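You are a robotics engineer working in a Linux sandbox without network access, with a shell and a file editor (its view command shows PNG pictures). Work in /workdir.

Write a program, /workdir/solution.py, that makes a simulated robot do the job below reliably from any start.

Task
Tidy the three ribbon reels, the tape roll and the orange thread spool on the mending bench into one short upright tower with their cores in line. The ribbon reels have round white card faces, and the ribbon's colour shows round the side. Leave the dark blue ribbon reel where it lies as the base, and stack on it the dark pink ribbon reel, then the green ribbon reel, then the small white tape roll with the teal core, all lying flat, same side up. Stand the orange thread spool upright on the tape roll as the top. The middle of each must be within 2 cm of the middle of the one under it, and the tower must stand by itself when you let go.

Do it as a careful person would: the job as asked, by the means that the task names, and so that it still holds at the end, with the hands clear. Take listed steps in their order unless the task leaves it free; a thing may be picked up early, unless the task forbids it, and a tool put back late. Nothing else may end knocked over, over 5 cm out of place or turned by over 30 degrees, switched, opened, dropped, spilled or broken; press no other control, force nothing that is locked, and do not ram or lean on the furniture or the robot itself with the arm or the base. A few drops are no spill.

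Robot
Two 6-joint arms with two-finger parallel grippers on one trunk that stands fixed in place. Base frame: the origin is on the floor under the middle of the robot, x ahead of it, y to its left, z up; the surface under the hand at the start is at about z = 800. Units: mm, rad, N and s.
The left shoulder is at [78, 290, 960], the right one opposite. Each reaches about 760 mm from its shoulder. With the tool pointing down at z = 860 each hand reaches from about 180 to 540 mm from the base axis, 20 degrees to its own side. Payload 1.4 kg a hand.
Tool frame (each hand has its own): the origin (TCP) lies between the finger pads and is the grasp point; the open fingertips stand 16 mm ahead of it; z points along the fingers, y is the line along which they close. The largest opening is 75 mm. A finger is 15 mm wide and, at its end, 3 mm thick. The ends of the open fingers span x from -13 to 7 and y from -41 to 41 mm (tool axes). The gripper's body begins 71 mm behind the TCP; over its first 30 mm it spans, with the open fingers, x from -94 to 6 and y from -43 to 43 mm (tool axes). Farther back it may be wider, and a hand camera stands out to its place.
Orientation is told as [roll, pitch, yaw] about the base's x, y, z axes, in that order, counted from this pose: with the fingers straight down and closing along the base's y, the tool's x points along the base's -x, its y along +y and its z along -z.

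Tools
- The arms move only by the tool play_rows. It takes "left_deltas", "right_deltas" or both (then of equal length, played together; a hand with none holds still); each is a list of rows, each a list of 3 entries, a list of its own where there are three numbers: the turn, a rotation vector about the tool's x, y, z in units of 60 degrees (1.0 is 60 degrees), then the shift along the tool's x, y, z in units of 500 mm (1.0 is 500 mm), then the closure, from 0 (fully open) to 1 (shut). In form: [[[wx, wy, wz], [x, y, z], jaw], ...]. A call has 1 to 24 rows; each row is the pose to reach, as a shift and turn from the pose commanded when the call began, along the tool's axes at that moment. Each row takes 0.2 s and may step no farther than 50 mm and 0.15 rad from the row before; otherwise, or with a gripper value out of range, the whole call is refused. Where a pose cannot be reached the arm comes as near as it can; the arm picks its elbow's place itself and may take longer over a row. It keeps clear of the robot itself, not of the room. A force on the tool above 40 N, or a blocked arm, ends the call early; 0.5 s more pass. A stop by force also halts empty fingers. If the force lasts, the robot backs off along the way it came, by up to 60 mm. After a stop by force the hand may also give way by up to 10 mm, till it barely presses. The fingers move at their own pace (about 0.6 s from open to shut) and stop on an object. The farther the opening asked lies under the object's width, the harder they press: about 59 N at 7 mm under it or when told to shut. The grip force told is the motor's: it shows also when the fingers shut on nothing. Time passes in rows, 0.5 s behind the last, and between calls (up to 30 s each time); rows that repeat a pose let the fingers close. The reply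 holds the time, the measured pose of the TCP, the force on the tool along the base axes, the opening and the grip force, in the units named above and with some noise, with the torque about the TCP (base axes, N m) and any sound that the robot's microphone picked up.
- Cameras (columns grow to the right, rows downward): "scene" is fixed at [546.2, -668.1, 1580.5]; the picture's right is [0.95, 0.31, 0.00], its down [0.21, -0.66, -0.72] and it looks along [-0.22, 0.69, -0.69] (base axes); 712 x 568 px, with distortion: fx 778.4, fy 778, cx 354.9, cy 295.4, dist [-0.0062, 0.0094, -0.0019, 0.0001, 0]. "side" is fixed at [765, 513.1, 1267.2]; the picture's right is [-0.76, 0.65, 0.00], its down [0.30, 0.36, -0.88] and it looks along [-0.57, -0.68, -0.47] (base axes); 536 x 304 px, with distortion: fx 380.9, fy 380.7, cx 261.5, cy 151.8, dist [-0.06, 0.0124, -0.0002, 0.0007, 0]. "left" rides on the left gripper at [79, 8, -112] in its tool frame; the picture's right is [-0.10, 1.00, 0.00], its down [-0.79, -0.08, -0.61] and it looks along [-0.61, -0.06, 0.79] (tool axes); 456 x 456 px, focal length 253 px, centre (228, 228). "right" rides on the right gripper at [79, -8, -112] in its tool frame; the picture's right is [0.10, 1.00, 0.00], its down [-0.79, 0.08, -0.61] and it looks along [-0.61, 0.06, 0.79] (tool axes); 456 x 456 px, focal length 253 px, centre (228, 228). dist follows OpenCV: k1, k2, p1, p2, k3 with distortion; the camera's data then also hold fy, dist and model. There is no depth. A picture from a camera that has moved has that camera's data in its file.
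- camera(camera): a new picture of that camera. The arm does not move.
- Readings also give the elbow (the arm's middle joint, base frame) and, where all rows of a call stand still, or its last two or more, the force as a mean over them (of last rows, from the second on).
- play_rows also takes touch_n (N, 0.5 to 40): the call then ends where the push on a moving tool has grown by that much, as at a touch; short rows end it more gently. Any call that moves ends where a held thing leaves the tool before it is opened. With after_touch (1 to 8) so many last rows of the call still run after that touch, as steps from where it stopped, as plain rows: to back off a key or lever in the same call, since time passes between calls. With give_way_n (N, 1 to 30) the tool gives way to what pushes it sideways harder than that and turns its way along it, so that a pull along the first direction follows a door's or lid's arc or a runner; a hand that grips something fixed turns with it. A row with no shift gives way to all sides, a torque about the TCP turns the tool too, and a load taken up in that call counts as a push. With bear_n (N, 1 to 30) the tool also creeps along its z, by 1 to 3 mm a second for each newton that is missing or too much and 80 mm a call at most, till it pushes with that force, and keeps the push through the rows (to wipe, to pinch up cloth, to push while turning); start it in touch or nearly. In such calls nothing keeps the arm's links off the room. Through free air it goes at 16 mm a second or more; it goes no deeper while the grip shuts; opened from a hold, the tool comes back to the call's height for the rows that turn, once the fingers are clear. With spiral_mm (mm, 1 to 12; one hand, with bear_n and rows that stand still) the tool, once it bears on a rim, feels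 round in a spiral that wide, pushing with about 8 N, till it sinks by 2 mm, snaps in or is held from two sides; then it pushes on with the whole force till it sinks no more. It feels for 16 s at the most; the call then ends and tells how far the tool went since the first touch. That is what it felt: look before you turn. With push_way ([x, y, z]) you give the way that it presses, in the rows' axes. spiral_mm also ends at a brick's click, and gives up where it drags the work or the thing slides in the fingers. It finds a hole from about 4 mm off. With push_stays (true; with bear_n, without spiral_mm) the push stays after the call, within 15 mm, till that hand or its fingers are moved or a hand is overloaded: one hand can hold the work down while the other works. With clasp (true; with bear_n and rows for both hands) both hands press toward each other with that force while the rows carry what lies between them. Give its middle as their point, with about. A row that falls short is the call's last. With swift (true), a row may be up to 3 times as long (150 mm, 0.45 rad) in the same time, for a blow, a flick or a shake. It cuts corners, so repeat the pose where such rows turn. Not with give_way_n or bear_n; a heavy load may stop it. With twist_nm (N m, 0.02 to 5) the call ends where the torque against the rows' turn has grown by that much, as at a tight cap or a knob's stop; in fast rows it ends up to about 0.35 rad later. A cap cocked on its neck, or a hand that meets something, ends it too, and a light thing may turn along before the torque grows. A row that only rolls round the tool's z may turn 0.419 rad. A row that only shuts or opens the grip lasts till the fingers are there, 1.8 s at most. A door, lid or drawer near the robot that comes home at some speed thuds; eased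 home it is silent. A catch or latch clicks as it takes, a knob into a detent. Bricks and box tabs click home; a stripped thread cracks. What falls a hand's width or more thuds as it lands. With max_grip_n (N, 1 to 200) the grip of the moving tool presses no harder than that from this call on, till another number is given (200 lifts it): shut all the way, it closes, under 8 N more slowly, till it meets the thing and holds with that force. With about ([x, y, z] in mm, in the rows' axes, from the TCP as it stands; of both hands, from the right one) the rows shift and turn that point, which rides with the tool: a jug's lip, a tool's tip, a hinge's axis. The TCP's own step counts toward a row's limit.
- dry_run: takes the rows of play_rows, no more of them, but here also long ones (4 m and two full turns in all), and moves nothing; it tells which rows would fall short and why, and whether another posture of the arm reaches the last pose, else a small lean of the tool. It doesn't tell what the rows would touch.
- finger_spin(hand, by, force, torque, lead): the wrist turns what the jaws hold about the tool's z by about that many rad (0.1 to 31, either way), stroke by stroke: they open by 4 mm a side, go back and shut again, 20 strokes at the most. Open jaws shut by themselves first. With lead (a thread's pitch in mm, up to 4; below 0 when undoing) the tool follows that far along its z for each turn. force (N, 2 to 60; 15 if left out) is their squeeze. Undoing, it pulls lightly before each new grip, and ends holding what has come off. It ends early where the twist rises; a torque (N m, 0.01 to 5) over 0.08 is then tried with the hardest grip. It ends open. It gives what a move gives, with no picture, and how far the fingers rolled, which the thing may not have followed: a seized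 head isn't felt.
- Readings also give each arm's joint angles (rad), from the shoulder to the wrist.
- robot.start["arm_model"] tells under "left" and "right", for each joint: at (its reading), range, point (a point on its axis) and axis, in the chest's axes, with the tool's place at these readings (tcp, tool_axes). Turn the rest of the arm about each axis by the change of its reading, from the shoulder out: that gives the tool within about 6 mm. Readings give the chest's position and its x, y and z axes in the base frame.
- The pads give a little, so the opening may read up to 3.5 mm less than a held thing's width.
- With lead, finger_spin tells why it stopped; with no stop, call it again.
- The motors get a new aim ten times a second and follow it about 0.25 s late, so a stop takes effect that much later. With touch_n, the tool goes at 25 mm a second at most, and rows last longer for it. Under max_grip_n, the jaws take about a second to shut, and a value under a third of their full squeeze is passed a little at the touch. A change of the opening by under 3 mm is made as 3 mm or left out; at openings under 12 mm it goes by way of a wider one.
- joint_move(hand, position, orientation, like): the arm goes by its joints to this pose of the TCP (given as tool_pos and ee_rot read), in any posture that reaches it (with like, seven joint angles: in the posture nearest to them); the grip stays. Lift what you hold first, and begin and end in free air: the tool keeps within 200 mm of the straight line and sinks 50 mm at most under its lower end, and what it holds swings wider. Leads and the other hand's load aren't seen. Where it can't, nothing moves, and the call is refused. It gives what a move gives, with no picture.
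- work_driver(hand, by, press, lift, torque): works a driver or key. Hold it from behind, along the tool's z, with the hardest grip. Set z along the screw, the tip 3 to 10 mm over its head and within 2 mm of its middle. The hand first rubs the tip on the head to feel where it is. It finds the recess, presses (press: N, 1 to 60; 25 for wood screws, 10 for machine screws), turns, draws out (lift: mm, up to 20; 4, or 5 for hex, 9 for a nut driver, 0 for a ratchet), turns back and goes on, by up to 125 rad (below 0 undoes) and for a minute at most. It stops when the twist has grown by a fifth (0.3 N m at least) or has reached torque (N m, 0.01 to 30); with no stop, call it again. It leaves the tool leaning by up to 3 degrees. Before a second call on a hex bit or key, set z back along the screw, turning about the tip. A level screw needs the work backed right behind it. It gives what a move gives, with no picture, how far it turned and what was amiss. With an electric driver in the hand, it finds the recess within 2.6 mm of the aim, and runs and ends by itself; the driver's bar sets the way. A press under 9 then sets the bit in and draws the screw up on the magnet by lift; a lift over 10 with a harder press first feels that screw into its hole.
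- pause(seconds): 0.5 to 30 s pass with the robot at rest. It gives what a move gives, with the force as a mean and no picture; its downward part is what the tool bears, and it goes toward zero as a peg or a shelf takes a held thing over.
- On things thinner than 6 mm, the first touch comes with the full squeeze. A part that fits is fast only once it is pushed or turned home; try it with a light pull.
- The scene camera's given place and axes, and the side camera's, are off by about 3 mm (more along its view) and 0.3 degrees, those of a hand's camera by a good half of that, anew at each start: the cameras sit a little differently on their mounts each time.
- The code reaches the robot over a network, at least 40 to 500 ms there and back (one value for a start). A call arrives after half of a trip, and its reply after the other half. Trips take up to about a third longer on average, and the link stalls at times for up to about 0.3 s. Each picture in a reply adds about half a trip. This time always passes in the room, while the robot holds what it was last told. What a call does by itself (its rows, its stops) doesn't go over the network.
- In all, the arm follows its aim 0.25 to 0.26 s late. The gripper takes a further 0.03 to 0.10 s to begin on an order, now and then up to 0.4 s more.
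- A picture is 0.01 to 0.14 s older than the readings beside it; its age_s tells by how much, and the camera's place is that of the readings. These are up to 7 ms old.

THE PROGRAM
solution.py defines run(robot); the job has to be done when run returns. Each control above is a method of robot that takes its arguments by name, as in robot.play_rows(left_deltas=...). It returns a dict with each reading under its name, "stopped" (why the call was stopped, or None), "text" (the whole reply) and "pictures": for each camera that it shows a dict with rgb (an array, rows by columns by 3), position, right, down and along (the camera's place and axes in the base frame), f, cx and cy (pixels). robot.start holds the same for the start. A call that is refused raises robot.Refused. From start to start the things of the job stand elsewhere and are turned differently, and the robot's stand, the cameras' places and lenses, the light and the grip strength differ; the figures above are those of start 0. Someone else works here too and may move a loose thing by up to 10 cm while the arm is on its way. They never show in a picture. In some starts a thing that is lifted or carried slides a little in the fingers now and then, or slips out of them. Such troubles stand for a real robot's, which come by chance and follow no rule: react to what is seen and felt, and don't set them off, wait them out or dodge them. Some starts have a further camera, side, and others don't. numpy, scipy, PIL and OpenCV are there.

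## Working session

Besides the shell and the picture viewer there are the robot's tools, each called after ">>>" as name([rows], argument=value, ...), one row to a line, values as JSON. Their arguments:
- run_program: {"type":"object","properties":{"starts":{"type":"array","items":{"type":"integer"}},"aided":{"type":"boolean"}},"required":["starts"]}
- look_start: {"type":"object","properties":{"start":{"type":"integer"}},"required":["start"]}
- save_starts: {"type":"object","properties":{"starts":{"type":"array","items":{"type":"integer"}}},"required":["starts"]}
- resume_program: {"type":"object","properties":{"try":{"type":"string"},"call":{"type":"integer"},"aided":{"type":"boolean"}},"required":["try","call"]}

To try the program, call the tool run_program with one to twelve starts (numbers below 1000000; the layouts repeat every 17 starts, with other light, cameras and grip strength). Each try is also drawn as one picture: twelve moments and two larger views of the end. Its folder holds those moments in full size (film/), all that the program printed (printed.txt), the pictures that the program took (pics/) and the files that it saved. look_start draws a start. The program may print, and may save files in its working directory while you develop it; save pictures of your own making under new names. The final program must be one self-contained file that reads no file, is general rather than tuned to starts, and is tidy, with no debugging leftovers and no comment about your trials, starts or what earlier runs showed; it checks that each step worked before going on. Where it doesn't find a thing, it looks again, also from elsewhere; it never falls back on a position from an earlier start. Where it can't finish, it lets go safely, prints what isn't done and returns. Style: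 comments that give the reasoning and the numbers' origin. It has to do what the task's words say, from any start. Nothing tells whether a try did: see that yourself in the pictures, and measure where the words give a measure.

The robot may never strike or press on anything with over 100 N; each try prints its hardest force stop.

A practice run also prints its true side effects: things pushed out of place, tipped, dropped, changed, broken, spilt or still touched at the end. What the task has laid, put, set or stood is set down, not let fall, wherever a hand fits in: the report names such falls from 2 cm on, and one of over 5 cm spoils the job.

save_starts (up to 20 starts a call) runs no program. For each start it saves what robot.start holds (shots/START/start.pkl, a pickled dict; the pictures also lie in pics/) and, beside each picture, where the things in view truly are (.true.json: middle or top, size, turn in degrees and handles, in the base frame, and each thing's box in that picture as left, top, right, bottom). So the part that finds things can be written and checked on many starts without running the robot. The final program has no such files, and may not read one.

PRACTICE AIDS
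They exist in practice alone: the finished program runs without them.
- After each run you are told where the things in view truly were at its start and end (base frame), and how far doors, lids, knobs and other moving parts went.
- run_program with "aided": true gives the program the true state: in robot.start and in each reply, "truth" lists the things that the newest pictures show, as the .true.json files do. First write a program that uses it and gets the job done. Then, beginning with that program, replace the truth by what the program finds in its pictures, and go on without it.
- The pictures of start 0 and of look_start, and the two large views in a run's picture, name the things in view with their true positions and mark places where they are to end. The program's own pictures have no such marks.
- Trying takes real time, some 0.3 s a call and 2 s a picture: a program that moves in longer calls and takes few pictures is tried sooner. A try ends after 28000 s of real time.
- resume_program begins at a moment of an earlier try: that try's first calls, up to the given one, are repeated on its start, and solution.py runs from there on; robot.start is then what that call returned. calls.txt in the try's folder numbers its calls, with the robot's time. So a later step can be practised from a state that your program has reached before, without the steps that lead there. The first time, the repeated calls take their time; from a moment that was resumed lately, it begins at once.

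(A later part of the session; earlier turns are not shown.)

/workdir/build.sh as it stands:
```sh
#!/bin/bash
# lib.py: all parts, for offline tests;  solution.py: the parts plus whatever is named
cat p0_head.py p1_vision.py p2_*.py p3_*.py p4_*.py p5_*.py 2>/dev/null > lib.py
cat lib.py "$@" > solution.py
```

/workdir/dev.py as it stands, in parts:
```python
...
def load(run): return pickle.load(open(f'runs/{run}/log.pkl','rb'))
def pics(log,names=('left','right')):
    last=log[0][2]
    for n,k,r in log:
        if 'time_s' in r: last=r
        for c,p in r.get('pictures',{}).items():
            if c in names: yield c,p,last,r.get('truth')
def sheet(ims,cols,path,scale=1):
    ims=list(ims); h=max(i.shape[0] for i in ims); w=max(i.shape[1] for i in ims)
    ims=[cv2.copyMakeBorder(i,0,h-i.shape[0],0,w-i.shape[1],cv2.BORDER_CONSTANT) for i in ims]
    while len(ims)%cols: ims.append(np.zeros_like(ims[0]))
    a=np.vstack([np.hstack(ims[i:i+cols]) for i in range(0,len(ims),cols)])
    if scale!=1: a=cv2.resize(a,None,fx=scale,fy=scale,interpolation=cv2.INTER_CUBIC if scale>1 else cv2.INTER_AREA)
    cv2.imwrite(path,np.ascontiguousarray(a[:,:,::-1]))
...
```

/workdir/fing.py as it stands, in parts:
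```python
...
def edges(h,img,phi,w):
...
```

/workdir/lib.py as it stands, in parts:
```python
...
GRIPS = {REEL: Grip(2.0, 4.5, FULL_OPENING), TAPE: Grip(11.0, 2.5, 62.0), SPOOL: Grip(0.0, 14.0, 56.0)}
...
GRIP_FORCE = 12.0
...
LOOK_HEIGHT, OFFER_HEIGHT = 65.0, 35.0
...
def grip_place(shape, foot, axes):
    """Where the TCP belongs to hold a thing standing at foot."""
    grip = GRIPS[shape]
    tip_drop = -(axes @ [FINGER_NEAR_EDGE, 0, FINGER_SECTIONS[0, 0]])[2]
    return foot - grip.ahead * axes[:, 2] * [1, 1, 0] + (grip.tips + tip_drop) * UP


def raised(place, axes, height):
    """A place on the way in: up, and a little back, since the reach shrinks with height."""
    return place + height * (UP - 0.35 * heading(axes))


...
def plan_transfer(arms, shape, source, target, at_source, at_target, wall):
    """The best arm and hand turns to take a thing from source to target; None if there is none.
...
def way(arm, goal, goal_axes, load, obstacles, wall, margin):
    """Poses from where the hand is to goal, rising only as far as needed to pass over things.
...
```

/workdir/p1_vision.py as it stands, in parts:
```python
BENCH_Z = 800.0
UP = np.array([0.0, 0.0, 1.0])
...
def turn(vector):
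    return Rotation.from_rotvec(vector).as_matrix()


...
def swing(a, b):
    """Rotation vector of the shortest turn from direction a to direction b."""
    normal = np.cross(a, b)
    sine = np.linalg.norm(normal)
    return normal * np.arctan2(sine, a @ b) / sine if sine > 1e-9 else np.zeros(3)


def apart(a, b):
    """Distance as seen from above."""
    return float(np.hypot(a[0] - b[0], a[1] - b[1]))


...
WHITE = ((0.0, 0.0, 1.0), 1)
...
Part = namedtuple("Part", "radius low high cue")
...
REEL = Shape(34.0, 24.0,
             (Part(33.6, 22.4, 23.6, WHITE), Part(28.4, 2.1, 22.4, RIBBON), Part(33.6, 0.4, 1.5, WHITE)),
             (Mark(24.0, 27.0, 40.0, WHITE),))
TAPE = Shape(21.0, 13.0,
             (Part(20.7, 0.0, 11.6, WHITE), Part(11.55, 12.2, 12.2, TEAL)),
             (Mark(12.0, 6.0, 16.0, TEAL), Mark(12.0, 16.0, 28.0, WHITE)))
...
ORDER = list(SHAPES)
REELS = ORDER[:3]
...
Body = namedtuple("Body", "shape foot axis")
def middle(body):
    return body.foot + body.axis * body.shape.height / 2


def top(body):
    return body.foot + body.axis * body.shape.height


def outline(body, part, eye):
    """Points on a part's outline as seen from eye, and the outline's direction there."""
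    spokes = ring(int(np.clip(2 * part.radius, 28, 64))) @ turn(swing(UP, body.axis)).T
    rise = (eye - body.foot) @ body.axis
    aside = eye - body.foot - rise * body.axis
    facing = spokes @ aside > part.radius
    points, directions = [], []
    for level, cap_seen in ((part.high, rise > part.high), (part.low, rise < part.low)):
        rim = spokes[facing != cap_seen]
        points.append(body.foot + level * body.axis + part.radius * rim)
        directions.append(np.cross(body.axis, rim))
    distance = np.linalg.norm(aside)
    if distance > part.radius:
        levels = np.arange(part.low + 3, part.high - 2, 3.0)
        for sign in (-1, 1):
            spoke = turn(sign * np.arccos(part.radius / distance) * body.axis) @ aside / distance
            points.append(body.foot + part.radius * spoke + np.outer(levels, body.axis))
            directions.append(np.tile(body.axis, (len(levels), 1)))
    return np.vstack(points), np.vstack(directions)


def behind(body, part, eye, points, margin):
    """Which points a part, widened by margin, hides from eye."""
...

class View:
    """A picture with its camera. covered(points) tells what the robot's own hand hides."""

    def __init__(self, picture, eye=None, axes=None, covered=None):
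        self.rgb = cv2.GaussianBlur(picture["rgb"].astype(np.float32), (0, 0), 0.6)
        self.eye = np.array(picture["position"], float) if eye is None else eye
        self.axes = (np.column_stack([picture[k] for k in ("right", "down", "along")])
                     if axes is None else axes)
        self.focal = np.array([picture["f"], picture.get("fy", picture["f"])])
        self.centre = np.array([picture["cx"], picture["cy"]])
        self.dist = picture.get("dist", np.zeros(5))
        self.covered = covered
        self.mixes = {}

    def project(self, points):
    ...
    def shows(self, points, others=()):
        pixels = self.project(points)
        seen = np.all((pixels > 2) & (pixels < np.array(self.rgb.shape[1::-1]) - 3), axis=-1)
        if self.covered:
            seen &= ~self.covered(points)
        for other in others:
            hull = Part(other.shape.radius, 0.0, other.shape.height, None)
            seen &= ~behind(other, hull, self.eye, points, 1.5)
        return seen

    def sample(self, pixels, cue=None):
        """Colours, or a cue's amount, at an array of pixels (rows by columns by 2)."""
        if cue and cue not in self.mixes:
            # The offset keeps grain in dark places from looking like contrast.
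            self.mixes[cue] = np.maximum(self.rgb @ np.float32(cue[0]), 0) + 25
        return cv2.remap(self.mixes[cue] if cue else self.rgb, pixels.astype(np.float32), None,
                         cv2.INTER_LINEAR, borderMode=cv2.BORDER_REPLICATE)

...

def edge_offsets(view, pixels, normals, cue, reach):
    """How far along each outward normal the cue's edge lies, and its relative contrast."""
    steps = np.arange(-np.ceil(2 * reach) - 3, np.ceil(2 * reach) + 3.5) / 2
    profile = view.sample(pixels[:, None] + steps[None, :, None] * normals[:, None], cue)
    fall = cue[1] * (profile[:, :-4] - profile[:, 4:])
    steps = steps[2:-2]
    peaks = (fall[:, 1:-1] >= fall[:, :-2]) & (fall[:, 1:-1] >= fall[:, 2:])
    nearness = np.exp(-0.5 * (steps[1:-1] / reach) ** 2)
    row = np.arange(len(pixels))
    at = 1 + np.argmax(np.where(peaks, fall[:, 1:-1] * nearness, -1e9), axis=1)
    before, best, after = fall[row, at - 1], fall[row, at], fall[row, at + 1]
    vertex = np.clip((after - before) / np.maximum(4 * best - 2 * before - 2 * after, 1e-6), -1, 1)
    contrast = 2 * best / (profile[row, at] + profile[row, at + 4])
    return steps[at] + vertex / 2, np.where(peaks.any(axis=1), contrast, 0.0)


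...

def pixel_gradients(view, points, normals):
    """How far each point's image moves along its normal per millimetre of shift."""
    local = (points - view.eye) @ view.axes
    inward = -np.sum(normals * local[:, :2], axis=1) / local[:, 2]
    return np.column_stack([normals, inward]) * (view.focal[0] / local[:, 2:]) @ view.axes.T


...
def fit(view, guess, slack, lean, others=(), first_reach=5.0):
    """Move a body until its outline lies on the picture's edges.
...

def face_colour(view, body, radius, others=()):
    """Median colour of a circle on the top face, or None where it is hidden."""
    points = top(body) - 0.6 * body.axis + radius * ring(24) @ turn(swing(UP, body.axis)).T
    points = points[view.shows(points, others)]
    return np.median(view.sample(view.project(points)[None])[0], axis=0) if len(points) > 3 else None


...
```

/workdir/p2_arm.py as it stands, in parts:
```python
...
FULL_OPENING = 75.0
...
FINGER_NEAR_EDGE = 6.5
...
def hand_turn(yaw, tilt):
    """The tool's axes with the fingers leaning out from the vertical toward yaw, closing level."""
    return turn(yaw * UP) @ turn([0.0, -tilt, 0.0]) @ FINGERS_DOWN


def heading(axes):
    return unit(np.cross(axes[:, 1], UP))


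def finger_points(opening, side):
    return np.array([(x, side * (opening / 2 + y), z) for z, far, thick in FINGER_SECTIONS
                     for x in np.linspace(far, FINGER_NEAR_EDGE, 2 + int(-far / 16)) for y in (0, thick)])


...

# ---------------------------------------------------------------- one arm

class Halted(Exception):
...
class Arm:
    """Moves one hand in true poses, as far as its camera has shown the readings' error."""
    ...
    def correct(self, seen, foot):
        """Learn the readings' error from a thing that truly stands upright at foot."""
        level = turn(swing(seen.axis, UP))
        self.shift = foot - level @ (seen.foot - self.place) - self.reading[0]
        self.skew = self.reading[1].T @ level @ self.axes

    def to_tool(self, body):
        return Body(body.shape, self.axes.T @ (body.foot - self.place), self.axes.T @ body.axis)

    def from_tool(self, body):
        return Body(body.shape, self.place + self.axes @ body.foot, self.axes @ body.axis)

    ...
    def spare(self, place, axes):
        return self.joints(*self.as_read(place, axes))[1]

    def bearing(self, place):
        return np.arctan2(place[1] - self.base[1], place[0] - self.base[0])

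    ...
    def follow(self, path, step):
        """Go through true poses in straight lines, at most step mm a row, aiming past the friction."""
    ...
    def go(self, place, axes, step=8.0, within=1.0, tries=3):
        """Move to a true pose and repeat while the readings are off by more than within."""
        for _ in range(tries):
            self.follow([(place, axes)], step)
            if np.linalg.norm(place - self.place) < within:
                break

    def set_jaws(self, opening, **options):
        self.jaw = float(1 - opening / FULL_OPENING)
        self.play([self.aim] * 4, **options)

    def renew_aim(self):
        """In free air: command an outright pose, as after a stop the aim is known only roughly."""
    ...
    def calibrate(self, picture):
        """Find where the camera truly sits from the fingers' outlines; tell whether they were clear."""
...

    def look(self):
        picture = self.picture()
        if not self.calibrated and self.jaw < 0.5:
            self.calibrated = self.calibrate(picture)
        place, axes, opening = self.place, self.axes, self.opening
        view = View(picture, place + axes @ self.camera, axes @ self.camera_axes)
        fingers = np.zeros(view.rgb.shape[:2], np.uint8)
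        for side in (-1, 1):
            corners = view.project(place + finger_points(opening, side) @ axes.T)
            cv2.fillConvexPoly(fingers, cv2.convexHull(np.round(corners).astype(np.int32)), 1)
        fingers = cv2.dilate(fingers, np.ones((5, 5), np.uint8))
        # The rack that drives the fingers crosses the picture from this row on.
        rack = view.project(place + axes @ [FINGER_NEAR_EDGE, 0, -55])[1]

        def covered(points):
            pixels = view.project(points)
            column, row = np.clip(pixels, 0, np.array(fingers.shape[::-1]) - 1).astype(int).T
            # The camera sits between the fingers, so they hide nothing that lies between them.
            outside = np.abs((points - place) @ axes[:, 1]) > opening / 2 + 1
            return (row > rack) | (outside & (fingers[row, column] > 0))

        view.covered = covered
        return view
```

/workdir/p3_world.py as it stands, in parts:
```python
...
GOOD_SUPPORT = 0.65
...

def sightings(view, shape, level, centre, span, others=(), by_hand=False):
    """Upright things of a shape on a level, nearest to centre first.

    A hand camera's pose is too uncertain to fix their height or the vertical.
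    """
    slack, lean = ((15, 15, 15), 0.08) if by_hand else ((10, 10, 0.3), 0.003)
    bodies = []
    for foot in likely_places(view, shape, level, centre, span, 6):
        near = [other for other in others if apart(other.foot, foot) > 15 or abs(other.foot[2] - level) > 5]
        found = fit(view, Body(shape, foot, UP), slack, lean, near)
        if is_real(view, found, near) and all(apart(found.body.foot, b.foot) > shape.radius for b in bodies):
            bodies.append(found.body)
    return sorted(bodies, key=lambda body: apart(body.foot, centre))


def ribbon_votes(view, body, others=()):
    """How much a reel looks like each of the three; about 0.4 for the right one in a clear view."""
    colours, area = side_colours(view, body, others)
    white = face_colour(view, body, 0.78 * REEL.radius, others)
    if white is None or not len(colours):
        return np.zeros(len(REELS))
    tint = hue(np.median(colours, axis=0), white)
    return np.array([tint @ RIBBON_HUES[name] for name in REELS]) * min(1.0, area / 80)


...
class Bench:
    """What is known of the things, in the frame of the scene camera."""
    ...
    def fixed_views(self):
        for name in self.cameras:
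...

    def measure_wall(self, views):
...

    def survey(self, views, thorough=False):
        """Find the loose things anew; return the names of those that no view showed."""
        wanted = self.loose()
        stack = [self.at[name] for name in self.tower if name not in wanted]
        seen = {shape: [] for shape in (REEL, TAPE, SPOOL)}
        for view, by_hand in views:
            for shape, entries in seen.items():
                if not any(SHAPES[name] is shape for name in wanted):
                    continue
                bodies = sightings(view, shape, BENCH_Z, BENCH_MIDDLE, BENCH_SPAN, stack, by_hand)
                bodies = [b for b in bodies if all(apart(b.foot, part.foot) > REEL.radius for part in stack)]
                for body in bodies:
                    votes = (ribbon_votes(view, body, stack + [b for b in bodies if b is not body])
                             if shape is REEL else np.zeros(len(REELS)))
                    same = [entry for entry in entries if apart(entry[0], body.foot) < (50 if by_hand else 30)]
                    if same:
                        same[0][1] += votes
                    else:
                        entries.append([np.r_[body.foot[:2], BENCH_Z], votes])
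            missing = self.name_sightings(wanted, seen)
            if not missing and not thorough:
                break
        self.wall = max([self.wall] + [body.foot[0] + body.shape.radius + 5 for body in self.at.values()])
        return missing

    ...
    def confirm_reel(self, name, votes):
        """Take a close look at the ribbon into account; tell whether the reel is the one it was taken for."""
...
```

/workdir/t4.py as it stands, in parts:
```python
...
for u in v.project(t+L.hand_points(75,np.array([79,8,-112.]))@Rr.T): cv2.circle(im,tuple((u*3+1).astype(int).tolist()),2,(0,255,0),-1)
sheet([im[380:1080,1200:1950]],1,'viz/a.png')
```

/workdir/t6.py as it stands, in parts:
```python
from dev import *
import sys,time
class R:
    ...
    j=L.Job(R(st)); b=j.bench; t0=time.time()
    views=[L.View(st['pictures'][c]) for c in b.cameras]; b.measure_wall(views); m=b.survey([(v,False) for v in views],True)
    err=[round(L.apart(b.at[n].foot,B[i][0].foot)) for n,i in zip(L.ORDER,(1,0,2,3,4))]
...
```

```bash
cd /workdir && cat > v1.py <<'E'
from dev import *
import sys
run=sys.argv[1]; idx=list(map(int,sys.argv[2:]))
log=load(run)
ims=[]
for i in idx:
    p=list(log[i][2]['pictures'].values())[0]; im=p['rgb'].copy(); cv2.putText(im,str(i),(5,20),0,.7,(255,0,0),2); ims.append(im)
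sheet(ims,min(4,len(ims)),'viz/a.png')
E
python v1.py 004_start0 20 23 26 29 32 35 53 56; python - <<'E'
from dev import *
log=load('004_start5')
sheet([list(log[i][2]['pictures'].values())[0]['rgb'] for i in (20,22)],2,'viz/b.png')
E
cat runs/004_start0/calls.txt | head -70
```

```text
1 1.6 s joint_move
2 2.4 s joint_move
3 2.5 s camera
4 6.1 s play_rows
5 6.9 s joint_move
6 12.2 s play_rows
7 12.3 s camera
8 14.2 s play_rows
9 15.2 s play_rows
10 15.3 s camera
11 16.4 s play_rows
12 17.5 s play_rows
13 17.6 s camera
14 18.7 s play_rows
15 19.7 s play_rows
16 19.8 s camera
17 21.7 s play_rows
18 21.8 s camera
19 22.9 s play_rows
20 23.0 s camera
21 25.5 s play_rows
22 27.3 s play_rows
23 27.4 s camera
24 33.0 s play_rows
25 34.0 s play_rows
26 34.1 s camera
27 36.2 s play_rows
28 37.4 s play_rows
29 37.5 s camera
30 39.0 s play_rows
31 40.0 s play_rows
32 40.1 s camera
33 41.9 s play_rows
34 44.1 s play_rows
35 44.3 s camera
36 44.4 s camera
37 45.0 s camera
38 50.3 s play_rows
39 50.4 s camera
40 52.5 s play_rows
41 53.5 s play_rows
42 53.6 s camera
43 55.5 s play_rows
44 55.6 s camera
45 56.7 s play_rows
46 56.8 s camera
47 57.9 s play_rows
48 58.0 s camera
49 60.1 s play_rows
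50 62.0 s play_rows
51 62.1 s camera
52 66.6 s play_rows
53 66.7 s camera
54 68.8 s play_rows
55 69.8 s play_rows
56 69.9 s camera
```

View /workdir/viz/a.png

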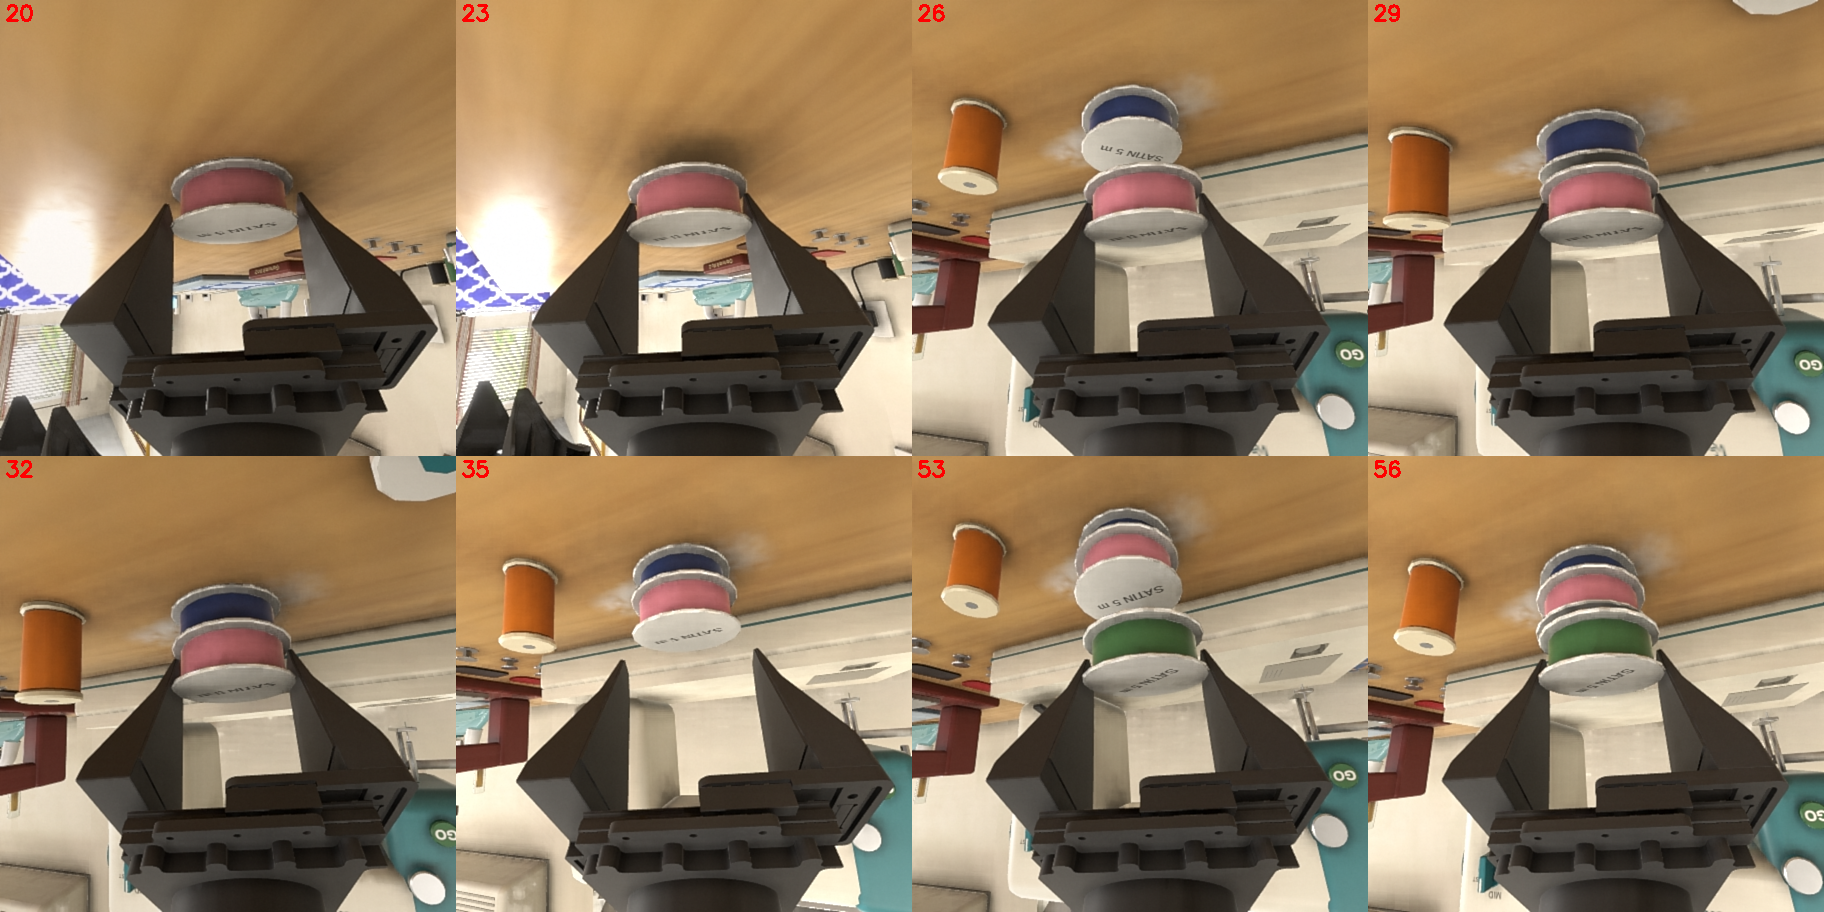

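View /workdir/viz/b.png

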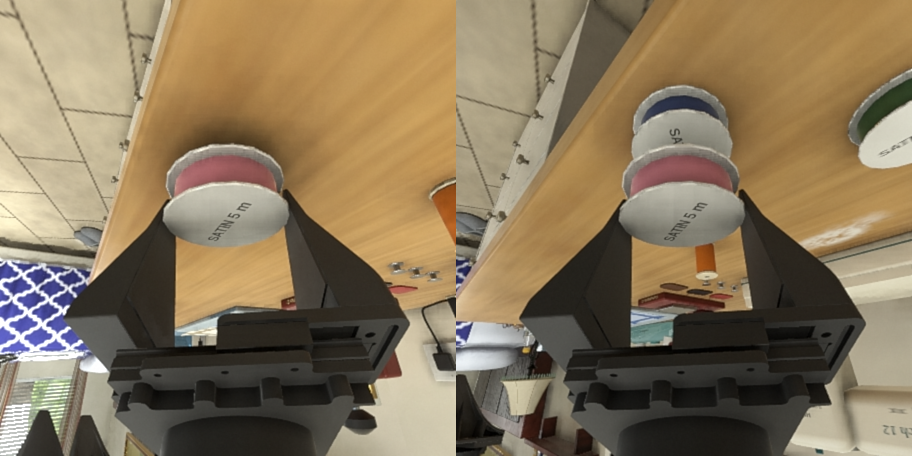

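```bash
cd /workdir && python - <<'E'
import re
s=open('p1_vision.py').read()

s=s.replace('''class View:
    """A picture with its camera. covered(points) tells what the robot's own hand hides."""

    def __init__(self, picture, eye=None, axes=None, covered=None):''','''class View:
    """A picture with its camera."""

    by_hand = False

    def __init__(self, picture, eye=None, axes=None):''')
s=s.replace('''        self.covered = covered
''','')
s=s.replace('''        if self.covered:
            seen &= ~self.covered(points)
        for other in others:
            hull = Part(other.shape.radius, 0.0, other.shape.height, None)
            seen &= ~behind(other, hull, self.eye, points, 1.5)
        return seen
''','''        for other in others:
            seen &= ~behind(other, hull(other.shape), self.eye, points, 1.5)
        return seen
''')
s=s.replace('''def outline(body, part, eye):''','''def hull(shape):
    return Part(shape.radius, 0.0, shape.height, None)


def outline(body, part, eye):''')

a=s.index('def edge_offsets'); b=s.index('def pixel_gradients')
s=s[:a]+'''def edge_offsets(view, pixels, normals, cue, reach, any_change=None):
    """How far along each outward normal the cue's edge lies, and its relative contrast.

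    For the points marked in any_change, every change of colour counts as an edge.
    """
    steps = np.arange(-np.ceil(2 * reach) - 3, np.ceil(2 * reach) + 3.5) / 2
    spots = pixels[:, None] + steps[None, :, None] * normals[:, None]
    profile = view.sample(spots, cue)
    fall = cue[1] * (profile[:, :-4] - profile[:, 4:])
    if any_change is not None and any_change.any():
        colours = view.sample(spots[any_change])
        fall[any_change] = np.abs(colours[:, :-4] - colours[:, 4:]).max(axis=2)
    steps = steps[2:-2]
    peaks = (fall[:, 1:-1] >= fall[:, :-2]) & (fall[:, 1:-1] >= fall[:, 2:])
    nearness = np.exp(-0.5 * (steps[1:-1] / reach) ** 2)
    row = np.arange(len(pixels))
    at = 1 + np.argmax(np.where(peaks, fall[:, 1:-1] * nearness, -1e9), axis=1)
    before, best, after = fall[row, at - 1], fall[row, at], fall[row, at + 1]
    vertex = np.clip((after - before) / np.maximum(4 * best - 2 * before - 2 * after, 1e-6), -1, 1)
    contrast = 2 * best / (profile[row, at] + profile[row, at + 4])
    return steps[at] + vertex / 2, np.where(peaks.any(axis=1), contrast, 0.0)


def edges_of(view, body, others):
    """For each part: its cue, the outline points that the body itself leaves open, their image normals."""
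    for part in body.shape.parts:
        points, directions = outline(body, part, view.eye)
        keep = np.ones(len(points), bool)
        for cover in body.shape.parts:
            if cover is not part and cover.high > cover.low:
                keep &= ~behind(body, cover, view.eye, points, 0.7)
        if part.cue is WHITE:
            # White in front of another thing's white makes no edge to trust. The near rim
            # of a face has its own ribbon or thread behind it, and stays.
            beyond = view.eye + 3 * (points - view.eye)
            backed = behind(body, body.shape.parts[1], view.eye, beyond, 0.0) & (body.shape is not TAPE)
            for other in others:
                keep &= backed | ~(behind(other, hull(other.shape), view.eye, beyond, 1.0)
                                   & ~behind(other, hull(other.shape), view.eye, points, 0.0))
        if keep.any():
            points, pixels = points[keep], view.project(points[keep])
            normals = (view.project(points + 0.2 * directions[keep]) - pixels)[:, ::-1] * [1, -1]
            normals /= np.linalg.norm(normals, axis=1, keepdims=True) + 1e-12
            inside = view.project(body.foot + body.axis * (part.low + part.high) / 2)
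            yield part.cue, points, normals * np.sign(np.sum(normals * (pixels - inside), axis=1, keepdims=True))


def match_edges(view, body, others, reach):
    """For the visible outline: points, image normals, offsets to the edges, contrasts."""
    found = []
    sight = view.eye - body.foot
    sight = sight - body.axis * (sight @ body.axis)
    for cue, points, normals in edges_of(view, body, others):
        seen = view.shows(points, others)
        if seen.any():
            points, normals = points[seen], normals[seen]
            # From a hand's low camera a face's far rim may lie against anything, also against
            # the sewing machine, which is brighter than the card.
            far = ((points - body.foot) @ sight < 0) & (cue is WHITE and view.by_hand)
            found.append((points, normals, *edge_offsets(view, view.project(points), normals, cue, reach, far)))
    return [np.concatenate(column) for column in zip(*found)] if found else None


'''+s[b:]

a=s.index('def face_colour')
s=s[:a]+'''def likely_shifts(view, body, others, span, count):
    """Level shifts of a body, up to span, that lay most of its outline on edges."""
    steps = np.arange(-span, span + 1.0, 2.0)
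    shifts = np.stack(np.meshgrid(steps, steps, [0.0], indexing="ij"), axis=-1).reshape(-1, 3)
    score = np.zeros(len(shifts), np.float32)
    for cue, points, normals in edges_of(view, body, others):
        moved = points[::2] + shifts[:, None]
        pixels, step = view.project(moved), 2.0 * normals[::2]
        change = cue[1] * np.log(view.sample(pixels - step, cue) / view.sample(pixels + step, cue))
        seen = view.shows(moved.reshape(-1, 3), others).reshape(change.shape)
        score += np.sum(seen * np.tanh(change / 0.3), axis=1)
    score = cv2.GaussianBlur(score.reshape(len(steps), -1), (0, 0), 0.7)
    peaks = np.flatnonzero(score == cv2.dilate(score, np.ones((5, 5))))
    return shifts[peaks[np.argsort(-score.ravel()[peaks])[:count]]]


'''+s[a:]
open('p1_vision.py','w').write(s)

s=open('p2_arm.py').read()
a=s.index('    def look(self):')
s=s[:a]+'''    def look(self):
        picture = self.picture()
        if not self.calibrated and self.jaw < 0.5:
            self.calibrated = self.calibrate(picture)
        return HandView(picture, self.place, self.axes, self.opening, self.camera, self.camera_axes)

'''
s=s.replace('''# ---------------------------------------------------------------- one arm
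''','''class HandView(View):
    """A hand camera's picture, part of which the hand itself takes up."""

    by_hand = True

    def __init__(self, picture, place, axes, opening, camera, camera_axes):
        super().__init__(picture, place + axes @ camera, axes @ camera_axes)
        self.place, self.across, self.opening = place, axes[:, 1], opening
        fingers = np.zeros(self.rgb.shape[:2], np.uint8)
        for side in (-1, 1):
            corners = self.project(place + finger_points(opening, side) @ axes.T)
            cv2.fillConvexPoly(fingers, cv2.convexHull(np.round(corners).astype(np.int32)), 1)
        self.fingers = cv2.dilate(fingers, np.ones((5, 5), np.uint8))
        # The rack that drives the fingers crosses the picture from this row on.
        self.rack = self.project(place + axes @ [FINGER_NEAR_EDGE, 0, -55])[1]

    def shows(self, points, others=()):
        column, row = np.clip(self.project(points), 0, np.array(self.fingers.shape[::-1]) - 1).astype(int).T
        # The camera sits between the fingers, so they hide nothing that lies between them.
        outside = np.abs((points - self.place) @ self.across) > self.opening / 2 + 1
        return super().shows(points, others) & (row <= self.rack) & ~(outside & (self.fingers[row, column] > 0))


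# ---------------------------------------------------------------- one arm
''')
open('p2_arm.py','w').write(s)

s=open('p3_world.py').read()
s=s.replace('''def sightings(view, shape, level, centre, span, others=(), by_hand=False):''','''def sightings(view, shape, level, centre, span, others=()):''')
s=s.replace("if by_hand else ((10, 10, 0.3), 0.003)","if view.by_hand else ((10, 10, 0.3), 0.003)")
s=s.replace("for view, by_hand in views:","for view in views:").replace("BENCH_SPAN, stack, by_hand)","BENCH_SPAN, stack)").replace("(50 if by_hand else 30)","(50 if view.by_hand else 30)")
s=s.replace('''def ribbon_votes(''','''def locate(view, body, others, span, slack, lean):
    """The best fit of a body that is expected within span of where it is given."""
    guesses = [body._replace(foot=body.foot + shift) for shift in likely_shifts(view, body, others, span, 3)]
    return max((fit(view, guess, slack, lean, others, 3.0) for guess in [body] + guesses),
               key=lambda found: found.count * found.support)


def ribbon_votes(''')
open('p3_world.py','w').write(s)
E
cat > p5_task.py <<'E'
# ---------------------------------------------------------------- the job

class Setback(Exception):
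    """A step did not work out; the job looks at the bench again and goes on from what it sees."""


def note(*words):
    print(*[np.round(w, 1) if isinstance(w, (np.ndarray, float)) else w for w in words])


class Job:
    def __init__(self, robot):
        self.robot = robot
        self.arms = [Arm(robot, hand) for hand in ("left", "right")]
        self.bench = Bench(robot)
        # While a thing is held: the arm, the thing's name and its body in tool axes.
        self.holder = self.held_name = self.held = None

    # ---- getting about

    def travel(self, arm, goal, axes, leave_out=()):
        load = self.held if arm is self.holder else None
        arm.follow(way(arm, goal, axes, load, self.bench.others(*leave_out), self.bench.wall,
                       20.0 if load else 30.0), 18.0 if load else 30.0)

    def park(self, arm):
        """Beside the work and above everything, out of the other arm's and the cameras' way."""
        if not arm.parked:
            place = np.array([290.0, 440.0 * arm.side, BENCH_Z + 170])
            self.travel(arm, place, hand_turn(arm.bearing(place), np.radians(10)))
            arm.renew_aim()
            arm.parked = True

    # ---- looking

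    def survey(self):
        missing = self.bench.survey(self.bench.fixed_views())
        if missing:
            for arm in self.arms:
                self.park(arm)
            missing = self.bench.survey(self.bench.fixed_views())
        note("survey", {n: np.round(b.foot).tolist() for n, b in self.bench.at.items()}, "missing", missing, "wall", self.bench.wall)
        return missing

    def see(self, arm, view, name, first=False):
        """Fit a resting thing in a hand picture and correct the arm's pose by it."""
        body = self.bench.at[name]
        others = self.bench.others(name, self.held_name) + ([arm.from_tool(self.held)] if self.held else [])
        found = locate(view, body, others, *((30, 15.0, 0.06) if first else (8, 4.0, 0.02)))
        note("  see", name, "off", found.body.foot - body.foot, "lean", np.degrees(swing(found.body.axis, UP)), "sup", round(found.support * 100), found.count)
        if found.support < 0.55 or found.count < 25:
            raise Setback(f"the {name} is not where it was")
        if name in REELS and name not in self.bench.confirmed:
            if not self.bench.confirm_reel(name, ribbon_votes(view, found.body, others)):
                raise Setback(f"what was taken for the {name} has another ribbon")
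        arm.correct(found.body, body.foot)

    def see_held(self, arm, view):
        """Fit the held thing in a hand picture, since it may have slid in the fingers."""
        guess = arm.from_tool(self.held)
        others = self.bench.others(self.held_name)
        found = fit(view, guess, 2.0, 0.03, others, 2.0)
        if found.support < 0.75:
            for slide, pivot in [(s, p) for s in (0, 8, 16) for p in (0, -0.3, 0.3)]:
                axis = turn(pivot * arm.axes[:, 1]) @ guess.axis
                foot = middle(guess) - slide * UP - axis * guess.shape.height / 2
                other = fit(view, Body(guess.shape, foot, axis), 8.0, 0.3, others, 8.0)
                if other.support > found.support + 0.1:
                    found = other
        note("  held off", found.body.foot - guess.foot, "lean", np.degrees(swing(found.body.axis, UP)), "sup", round(found.support * 100), found.count, "w", arm.opening)
        if found.support >= GOOD_SUPPORT - 0.1:
            self.held = arm.to_tool(found.body)

    def check_hold(self, arm):
        if arm.opening < 1.5 * self.held.shape.radius:
            raise Setback(f"the {self.held_name} is not in the fingers")

    # ---- picking up

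    def pick(self, arm, name, axes):
        body = self.bench.at[name]
        shape, grip = body.shape, GRIPS[body.shape]
        place = grip_place(shape, body.foot, axes)
        arm.shift[:2] = 0
        arm.jaw = 1 - grip.opening / FULL_OPENING
        self.travel(arm, raised(place, axes, LOOK_HEIGHT), axes)
        self.see(arm, arm.look(), name, first=True)

        # Line up with the fingertips just over the thing, where a sideways step still harms nothing.
        over = raised(place, axes, shape.height - grip.tips + 10)
        for _ in range(5):
            arm.go(over, axes, tries=2)
            self.see(arm, arm.look(), name)
            note("  over", (arm.place - over) @ np.column_stack([heading(axes), axes[:, 1], UP]))
            if abs((arm.place - over) @ axes[:, 1]) < 1.0 and np.linalg.norm(arm.place - over) < 4:
                break
        for _ in range(3):
            arm.go(place, axes, step=6.0, tries=1)
            self.see(arm, arm.look(), name)
            miss = arm.place - place
            note("  at", miss @ np.column_stack([heading(axes), axes[:, 1], UP]))
            if abs(miss[2]) < 1.5 and apart(arm.place, place) < 2.5:
                break
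        if abs(miss[2]) > 4 or apart(arm.place, place) > 6:
            raise Setback(f"the fingers did not get down beside the {name}")

        self.holder, self.held_name, self.held = arm, name, arm.to_tool(body)
        arm.set_jaws(0.0, max_grip_n=GRIP_FORCE)
        self.check_hold(arm)
        arm.go(raised(arm.place, axes, 25.0), axes, step=6.0, tries=1)
        self.check_hold(arm)
        self.see_held(arm, arm.look())

    # ---- setting down

    def offer(self, arm, foot, axes):
        """The hand's pose, near axes, that stands the held thing upright at foot."""
        level = swing(axes @ self.held.axis, UP)
        for part in (1.0, 0.5, 0.0):
            turned = turn(level * part) @ axes
            place = foot - turned @ self.held.foot
            if arm.spare(place, turned) > 0:
                break
        return place, turned

    def stack(self, arm, axes):
        name, tower = self.held_name, self.bench.tower
        under = [member for member in tower if member in REELS][-1]
        foot = top(self.bench.at[tower[-1]])
        arm.shift[:2] = 0
        self.travel(arm, *self.offer(arm, raised(foot, axes, OFFER_HEIGHT), axes), leave_out=[name])
        for look, height in enumerate((15.0, 0.0)):
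            self.check_hold(arm)
            view = arm.look()
            self.see_held(arm, view)
            self.see(arm, view, under, first=look == 0)
            arm.go(*self.offer(arm, raised(foot, axes, height), axes), step=5.0, tries=2)
        view = arm.look()
        self.see_held(arm, view)
        note("  release at", arm.from_tool(self.held).foot - foot)
        self.bench.at[name] = Body(self.held.shape, np.r_[arm.from_tool(self.held).foot[:2], foot[2]], UP)
        self.let_go(arm)
        found = locate(arm.look(), self.bench.at[name], self.bench.others(name), 14, (8, 8, 1.5), 0.01)
        note("  placed", found.body.foot - foot, "sup", round(found.support * 100), found.count)
        self.bench.at[name] = Body(found.body.shape, np.r_[found.body.foot[:2], foot[2]], UP)
        self.bench.tower.append(name)

    def let_go(self, arm):
        shape = self.held.shape
        arm.set_jaws(GRIPS[shape].opening)
        self.holder = self.held_name = self.held = None
        axes = arm.axes
        arm.go(raised(arm.place, axes, shape.height + 15), axes, step=6.0, tries=1)

    # ---- the whole

    def transfer(self, name):
        bench = self.bench
        body, target = bench.at[name], top(bench.at[bench.tower[-1]])
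        plan = plan_transfer(self.arms, body.shape, body.foot, target, bench.others(name),
                             bench.others(name, *bench.tower), bench.wall)
        note("PLAN", name, plan.arm.hand, "cost", float(plan.cost), "tilt", np.degrees(np.arccos(-plan.pick_axes[2, 2])))
        for arm in self.arms:
            if arm is not plan.arm:
                self.park(arm)
        self.pick(plan.arm, name, plan.pick_axes)
        self.stack(plan.arm, plan.place_axes)

    def build(self):
        views = [View(self.robot.start["pictures"][name]) for name in self.bench.cameras]
        self.bench.measure_wall(views)
        self.bench.survey(views, thorough=True)
        for arm in self.arms:
            arm.renew_aim()
        for name in ORDER[1:]:
            self.survey()
            self.transfer(name)
        for arm in self.arms:
            self.park(arm)
        list(self.bench.fixed_views())


def run(robot):
    Job(robot).build()
E
cat > devwrap.py <<'E'


import pickle, traceback
_run = run
def run(robot):
    log = [('start', None, robot.start)]
    recs = []
    nm = lambda s: 'REEL' if s is REEL else 'TAPE' if s is TAPE else 'SPOOL'
    pk = lambda b: (nm(b.shape), b.foot.copy(), b.axis.copy())
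    G = globals()
    if '_hv' not in G: G['_hv'] = HandView.__init__; G['_loc'] = locate
    def hv(s, picture, *a):
        _hv(s, picture, *a); s.rec = (len(log) - 1, [np.copy(x) for x in a])
    HandView.__init__ = hv
    def loc(view, body, others, *a):
        r = _loc(view, body, others, *a)
        if view.by_hand: recs.append((view.rec, pk(body), [pk(o) for o in others], a, pk(r.body), r.support, r.count))
        return r
    G['locate'] = loc
    last = [None]
    class W:
        start = robot.start; Refused = robot.Refused
        def __getattr__(s, n):
            def f(**k):
                r = getattr(robot, n)(**k); log.append((n, k, r))
                if r.get('stopped'): print('   STOP', len(log) - 1, r['stopped'])
                if 'sound' in r.get('text', '') or 'heard' in r.get('text', ''): print('   SOUND', len(log) - 1, [l for l in r['text'].split('\n') if 'sound' in l or 'heard' in l])
                if n == 'camera':
                    t = [(t['centre'], t.get('tilt')) for t in r.get('truth', []) if t['name'] in ('ribbon reel', 'surgical tape roll', 'thread spool') and (t['foot_top_z'][0] > 801 or t.get('tilt'))]
                    print('      #%d' % (len(log) - 1), k['camera'], [x for x in t if x not in (last[0] or [])]); last[0] = t
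                return r
            return f
    import io, contextlib
    buf = io.StringIO()
    try:
        with contextlib.redirect_stdout(buf):
            try: _run(W())
            except Exception: print('CRASH', traceback.format_exc())
    finally:
        open('out.txt', 'w').write(buf.getvalue())
        pickle.dump(log, open('log.pkl', 'wb')); pickle.dump(recs, open('recs.pkl', 'wb'))
        print(buf.getvalue()[-120:])
E
sed -i 's/b.survey(\[(v,False) for v in views\],True)/b.survey(views,True)/' t6.py
./build.sh devwrap.py && python t6.py 0 5 9
```

```text
0 [] [2, 1, 3, 4, 1] 645 [('l', 0, 35, 0, 10), ('l', 0, 35, 0, 10), ('l', 0, 30, 0, 10), ('l', 1, 35, 20, 0)] 0.8 0.7
5 [] [6, 5, 6, 6, 5] 683 [('l', 0, 25, 0, 0), ('l', 0, 25, 0, 0), ('l', 0, 25, 0, 0), ('r', 0, 25, 0, 0)] 0.9 0.7
9 ['blue reel'] [2, 5, 2, 2, 3] 645 [('l', 0, 25, 0, 0), ('l', 0, 25, 0, 0), ('l', 17, 35, 20, 0), ('l', 2, 25, -30, 0)] 0.8 0.6
```

>>> run_program(starts=[0,5,2], aided=true)

```text
start 0: the program ran to its end; ended at 119 s after 98 calls; force stops 0; side effects: none; picture: runs/005_start0/film.png
truly, at the start (base frame, mm): ribbon reel middle [382.0, -164.0, 812.0], turned -126.0 degrees; ribbon reel middle [572.0, 57.0, 812.0], turned -132.0 degrees; ribbon reel middle [335.0, 121.0, 812.0], turned -74.0 degrees; surgical tape roll middle [486.0, 142.0, 806.0], turned -13.0 degrees; thread spool middle [526.0, -29.0, 825.0], turned 74.0 degrees; sewing start button middle [695.0, 190.0, 970.0], slid to -0.0 (shut 0.0, open 3.0); leather tag middle [580.0, -290.0, 802.0], turned 87.0 degrees; eyelet press plunger middle [680.0, -390.0, 984.0], slid to -0.0 (shut 0.0, open 29.0); notions chest top left drawer middle [470.0, -478.0, 634.0],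 slid to 0.0 (shut 0.0, open 384.0); cloth patch middle [606.0, 353.0, 801.0], its own corners [[670.0, 284.0, 801.0], [672.0, 412.0, 802.0], [546.0, 420.0, 803.0], [543.0, 292.0, 802.0]], 100% lying open; wound bobbin middle [692.0, 190.0, 852.0], turned 90.0 degrees; sewing speed dial middle [672.0, -95.0, 1010.0], turned to 60.0 degrees (shut 0.0, open 120.0); empty bobbin middle [600.0, -210.0, 806.0], turned 90.0 degrees
truly, at the end (base frame, mm): ribbon reel middle [571.0, 59.0, 836.0], turned -86.0 degrees; ribbon reel middle [572.0, 57.0, 812.0], turned -132.0 degrees; ribbon reel middle [570.0, 61.0, 860.0], turned -56.0 degrees; surgical tape roll middle [570.0, 60.0, 878.0], turned -8.0 degrees; thread spool middle [526.0, -29.0, 825.0], turned 74.0 degrees; sewing machine power switch middle [671.0, -95.0, 882.0], turned to -0.0 degrees (shut 0.0, open 36.0); empty bobbin middle [600.0, -210.0, 806.0], turned 90.0 degrees; empty bobbin middle [650.0, -210.0, 806.0], turned 90.0 degrees; sewing speed dial middle [672.0, -95.0, 1010.0], turned to 60.0 degrees (shut 0.0, open 120.0); sewing machine middle [750.0, 50.0, 948.0], turned -90.0 degrees; empty bobbin middle [700.0, -210.0, 806.0], turned 90.0 degrees; leather tag middle [580.0, -290.0, 802.0], turned 87.0 degrees; wound bobbin middle [692.0, 190.0, 852.0], turned 90.0 degrees; leather tag middle [665.0, -290.0, 802.0], turned 96.0 degrees; sewing start button middle [695.0, 190.0, 970.0], slid to -0.0 (shut 0.0, open 3.0); thimble middle [790.0, -200.0, 811.0], turned 90.0 degrees
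truly, parts that move: sewing start button slides from 0 (shut) to 3 (open) mm: -0 at the start, -0 to -0 on the way, -0 at the end; eyelet press plunger slides from 0 (shut) to 29 (open) mm: -0 at the start, -0 to -0 on the way, -0 at the end; notions chest top left drawer slides from 0 (shut) to 384 (open) mm: 0 at the start, 0 to 0 on the way, 0 at the end; sewing speed dial turns from 0 (shut) to 120 (open) degrees: 60 at the start, 60 to 60 on the way, 60 at the end; sewing machine power switch turns from 0 (shut) to 36 (open) degrees: -0 at the start, -0 to -0 on the way, -0 at the end; sewing machine handwheel turns from 0 (shut) to 360 (open) degrees: 0 at the start, 0 to 0 on the way, 0 at the end; bobbin winder lever turns from 0 (shut) to 36 (open) degrees: -0 at the start, -0 to -0 on the way, -0 at the end; presser foot slides from 0 (shut) to 26 (open) mm: 0.1 at the start, 0.1 to 0.1 on the way, 0.1 at the end
k(f"the fingers did not get down beside the {name}")
<run_path>.Setback: the fingers did not get down beside the spool

start 5: the program ran to its end; ended at 155 s after 113 calls; force stops 0; side effects: none; picture: runs/005_start5/film.png
truly, at the start (base frame, mm): ribbon reel middle [347.0, -151.0, 812.0], turned 95.0 degrees; ribbon reel middle [342.0, 37.0, 812.0], turned -33.0 degrees; ribbon reel middle [445.0, 153.0, 812.0], turned 98.0 degrees; surgical tape roll middle [417.0, 240.0, 806.0], turned 60.0 degrees; thread spool middle [506.0, -87.0, 825.0], turned 7.0 degrees; empty bobbin middle [650.0, -210.0, 806.0], turned 90.0 degrees; leather tag middle [630.0, -290.0, 802.0], turned 87.0 degrees; sewing speed dial middle [722.0, -95.0, 1010.0], turned to 60.0 degrees (shut 0.0, open 120.0); sewing machine power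 switch middle [721.0, -95.0, 882.0], turned to -0.0 degrees (shut 0.0, open 36.0); empty bobbin middle [700.0, -210.0, 806.0], turned 90.0 degrees
truly, at the end (base frame, mm): ribbon reel middle [340.0, 39.0, 836.0], turned 106.0 degrees; ribbon reel middle [342.0, 37.0, 812.0], turned -33.0 degrees; ribbon reel middle [339.0, 40.0, 860.0], turned 75.0 degrees; surgical tape roll middle [339.0, 41.0, 878.0], turned 32.0 degrees; thread spool middle [340.0, 39.0, 910.0], turned 32.0 degrees; leather tag middle [630.0, -290.0, 802.0], turned 87.0 degrees; notions chest top left drawer middle [520.0, -478.0, 634.0], slid to 0.0 (shut 0.0, open 384.0)
truly, parts that move: sewing speed dial turns from 0 (shut) to 120 (open) degrees: 60 at the start, 60 to 60 on the way, 60 at the end; sewing machine power switch turns from 0 (shut) to 36 (open) degrees: -0 at the start, -0 to -0 on the way, -0 at the end; notions chest top left drawer slides from 0 (shut) to 384 (open) mm: 0 at the start, 0 to 0 on the way, 0 at the end; eyelet press plunger slides from 0 (shut) to 29 (open) mm: -0 at the start, -0 to -0 on the way, -0 at the end; sewing start button slides from 0 (shut) to 3 (open) mm: -0 at the start, -0 to -0 on the way, -0 at the end; presser foot slides from 0 (shut) to 26 (open) mm: 0.1 at the start, 0.1 to 0.1 on the way, 0.1 at the end; bobbin winder lever turns from 0 (shut) to 36 (open) degrees: -0 at the start, -0 to -0 on the way, -0 at the end; bobbin winder turns from 0 (shut) to 360 (open) degrees: 0 at the start, 0 to 0 on the way, 0 at the end
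     #108 right [([340.0, 39.0, 910.0], 0)]
  placed [ 0.6 -2.6  0.3] sup 100 63
      #112 scene []
      #113 side []

start 2: the program ran to its end; ended at 110 s after 62 calls; force stops 0; side effects: none; picture: runs/005_start2/film.png
truly, at the start (base frame, mm): ribbon reel middle [439.0, -94.0, 812.0], turned -95.0 degrees; ribbon reel middle [613.0, -87.0, 812.0], turned -83.0 degrees; ribbon reel middle [395.0, 206.0, 812.0], turned -61.0 degrees; surgical tape roll middle [564.0, 187.0, 806.0], turned 16.0 degrees; thread spool middle [536.0, -56.0, 825.0], turned 141.0 degrees
truly, at the end (base frame, mm): ribbon reel middle [626.0, -82.0, 836.0], turned -101.0 degrees; ribbon reel middle [624.0, -81.0, 812.0], turned -82.0 degrees; ribbon reel middle [615.0, -91.0, 860.0], turned -95.0 degrees; surgical tape roll middle [564.0, 187.0, 806.0], turned 16.0 degrees; thread spool middle [536.0, -56.0, 825.0], turned 141.0 degrees; sewing machine power switch middle [771.0, -195.0, 882.0], turned to -0.0 degrees (shut 0.0, open 36.0); sewing speed dial middle [772.0, -195.0, 1010.0], turned to 60.0 degrees (shut 0.0, open 120.0); empty bobbin middle [700.0, -310.0, 806.0], turned 90.0 degrees; sewing machine middle [850.0, -50.0, 948.0], turned -90.0 degrees; wound bobbin middle [792.0, 90.0, 852.0], turned 90.0 degrees; empty bobbin middle [750.0, -310.0, 806.0], turned 90.0 degrees; sewing start button middle [795.0, 90.0, 970.0], slid to -0.0 (shut 0.0, open 3.0); empty bobbin middle [800.0, -310.0, 806.0], turned 90.0 degrees; leather tag middle [680.0, -390.0, 802.0], turned 87.0 degrees; presser foot middle [860.0, 117.0, 920.0], slid to 0.1 (shut 0.0, open 26.0); leather tag middle [765.0, -390.0, 802.0], turned 96.0 degrees
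truly, parts that move: mending chest top right drawer slides from 0 (shut) to 384 (open) mm: 0 at the start, 0 to 0 on the way, 0 at the end; sewing machine power switch turns from 0 (shut) to 36 (open) degrees: -0 at the start, -0 to -0 on the way, -0 at the end; sewing speed dial turns from 0 (shut) to 120 (open) degrees: 60 at the start, 60 to 60 on the way, 60 at the end; sewing start button slides from 0 (shut) to 3 (open) mm: -0 at the start, -0 to -0 on the way, -0 at the end; presser foot slides from 0 (shut) to 26 (open) mm: 0.1 at the start, 0.1 to 0.1 on the way, 0.1 at the end
ccos(-plan.pick_axes[2, 2])))
                       ^^^^^^^^
AttributeError: 'NoneType' object has no attribute 'arm'
```

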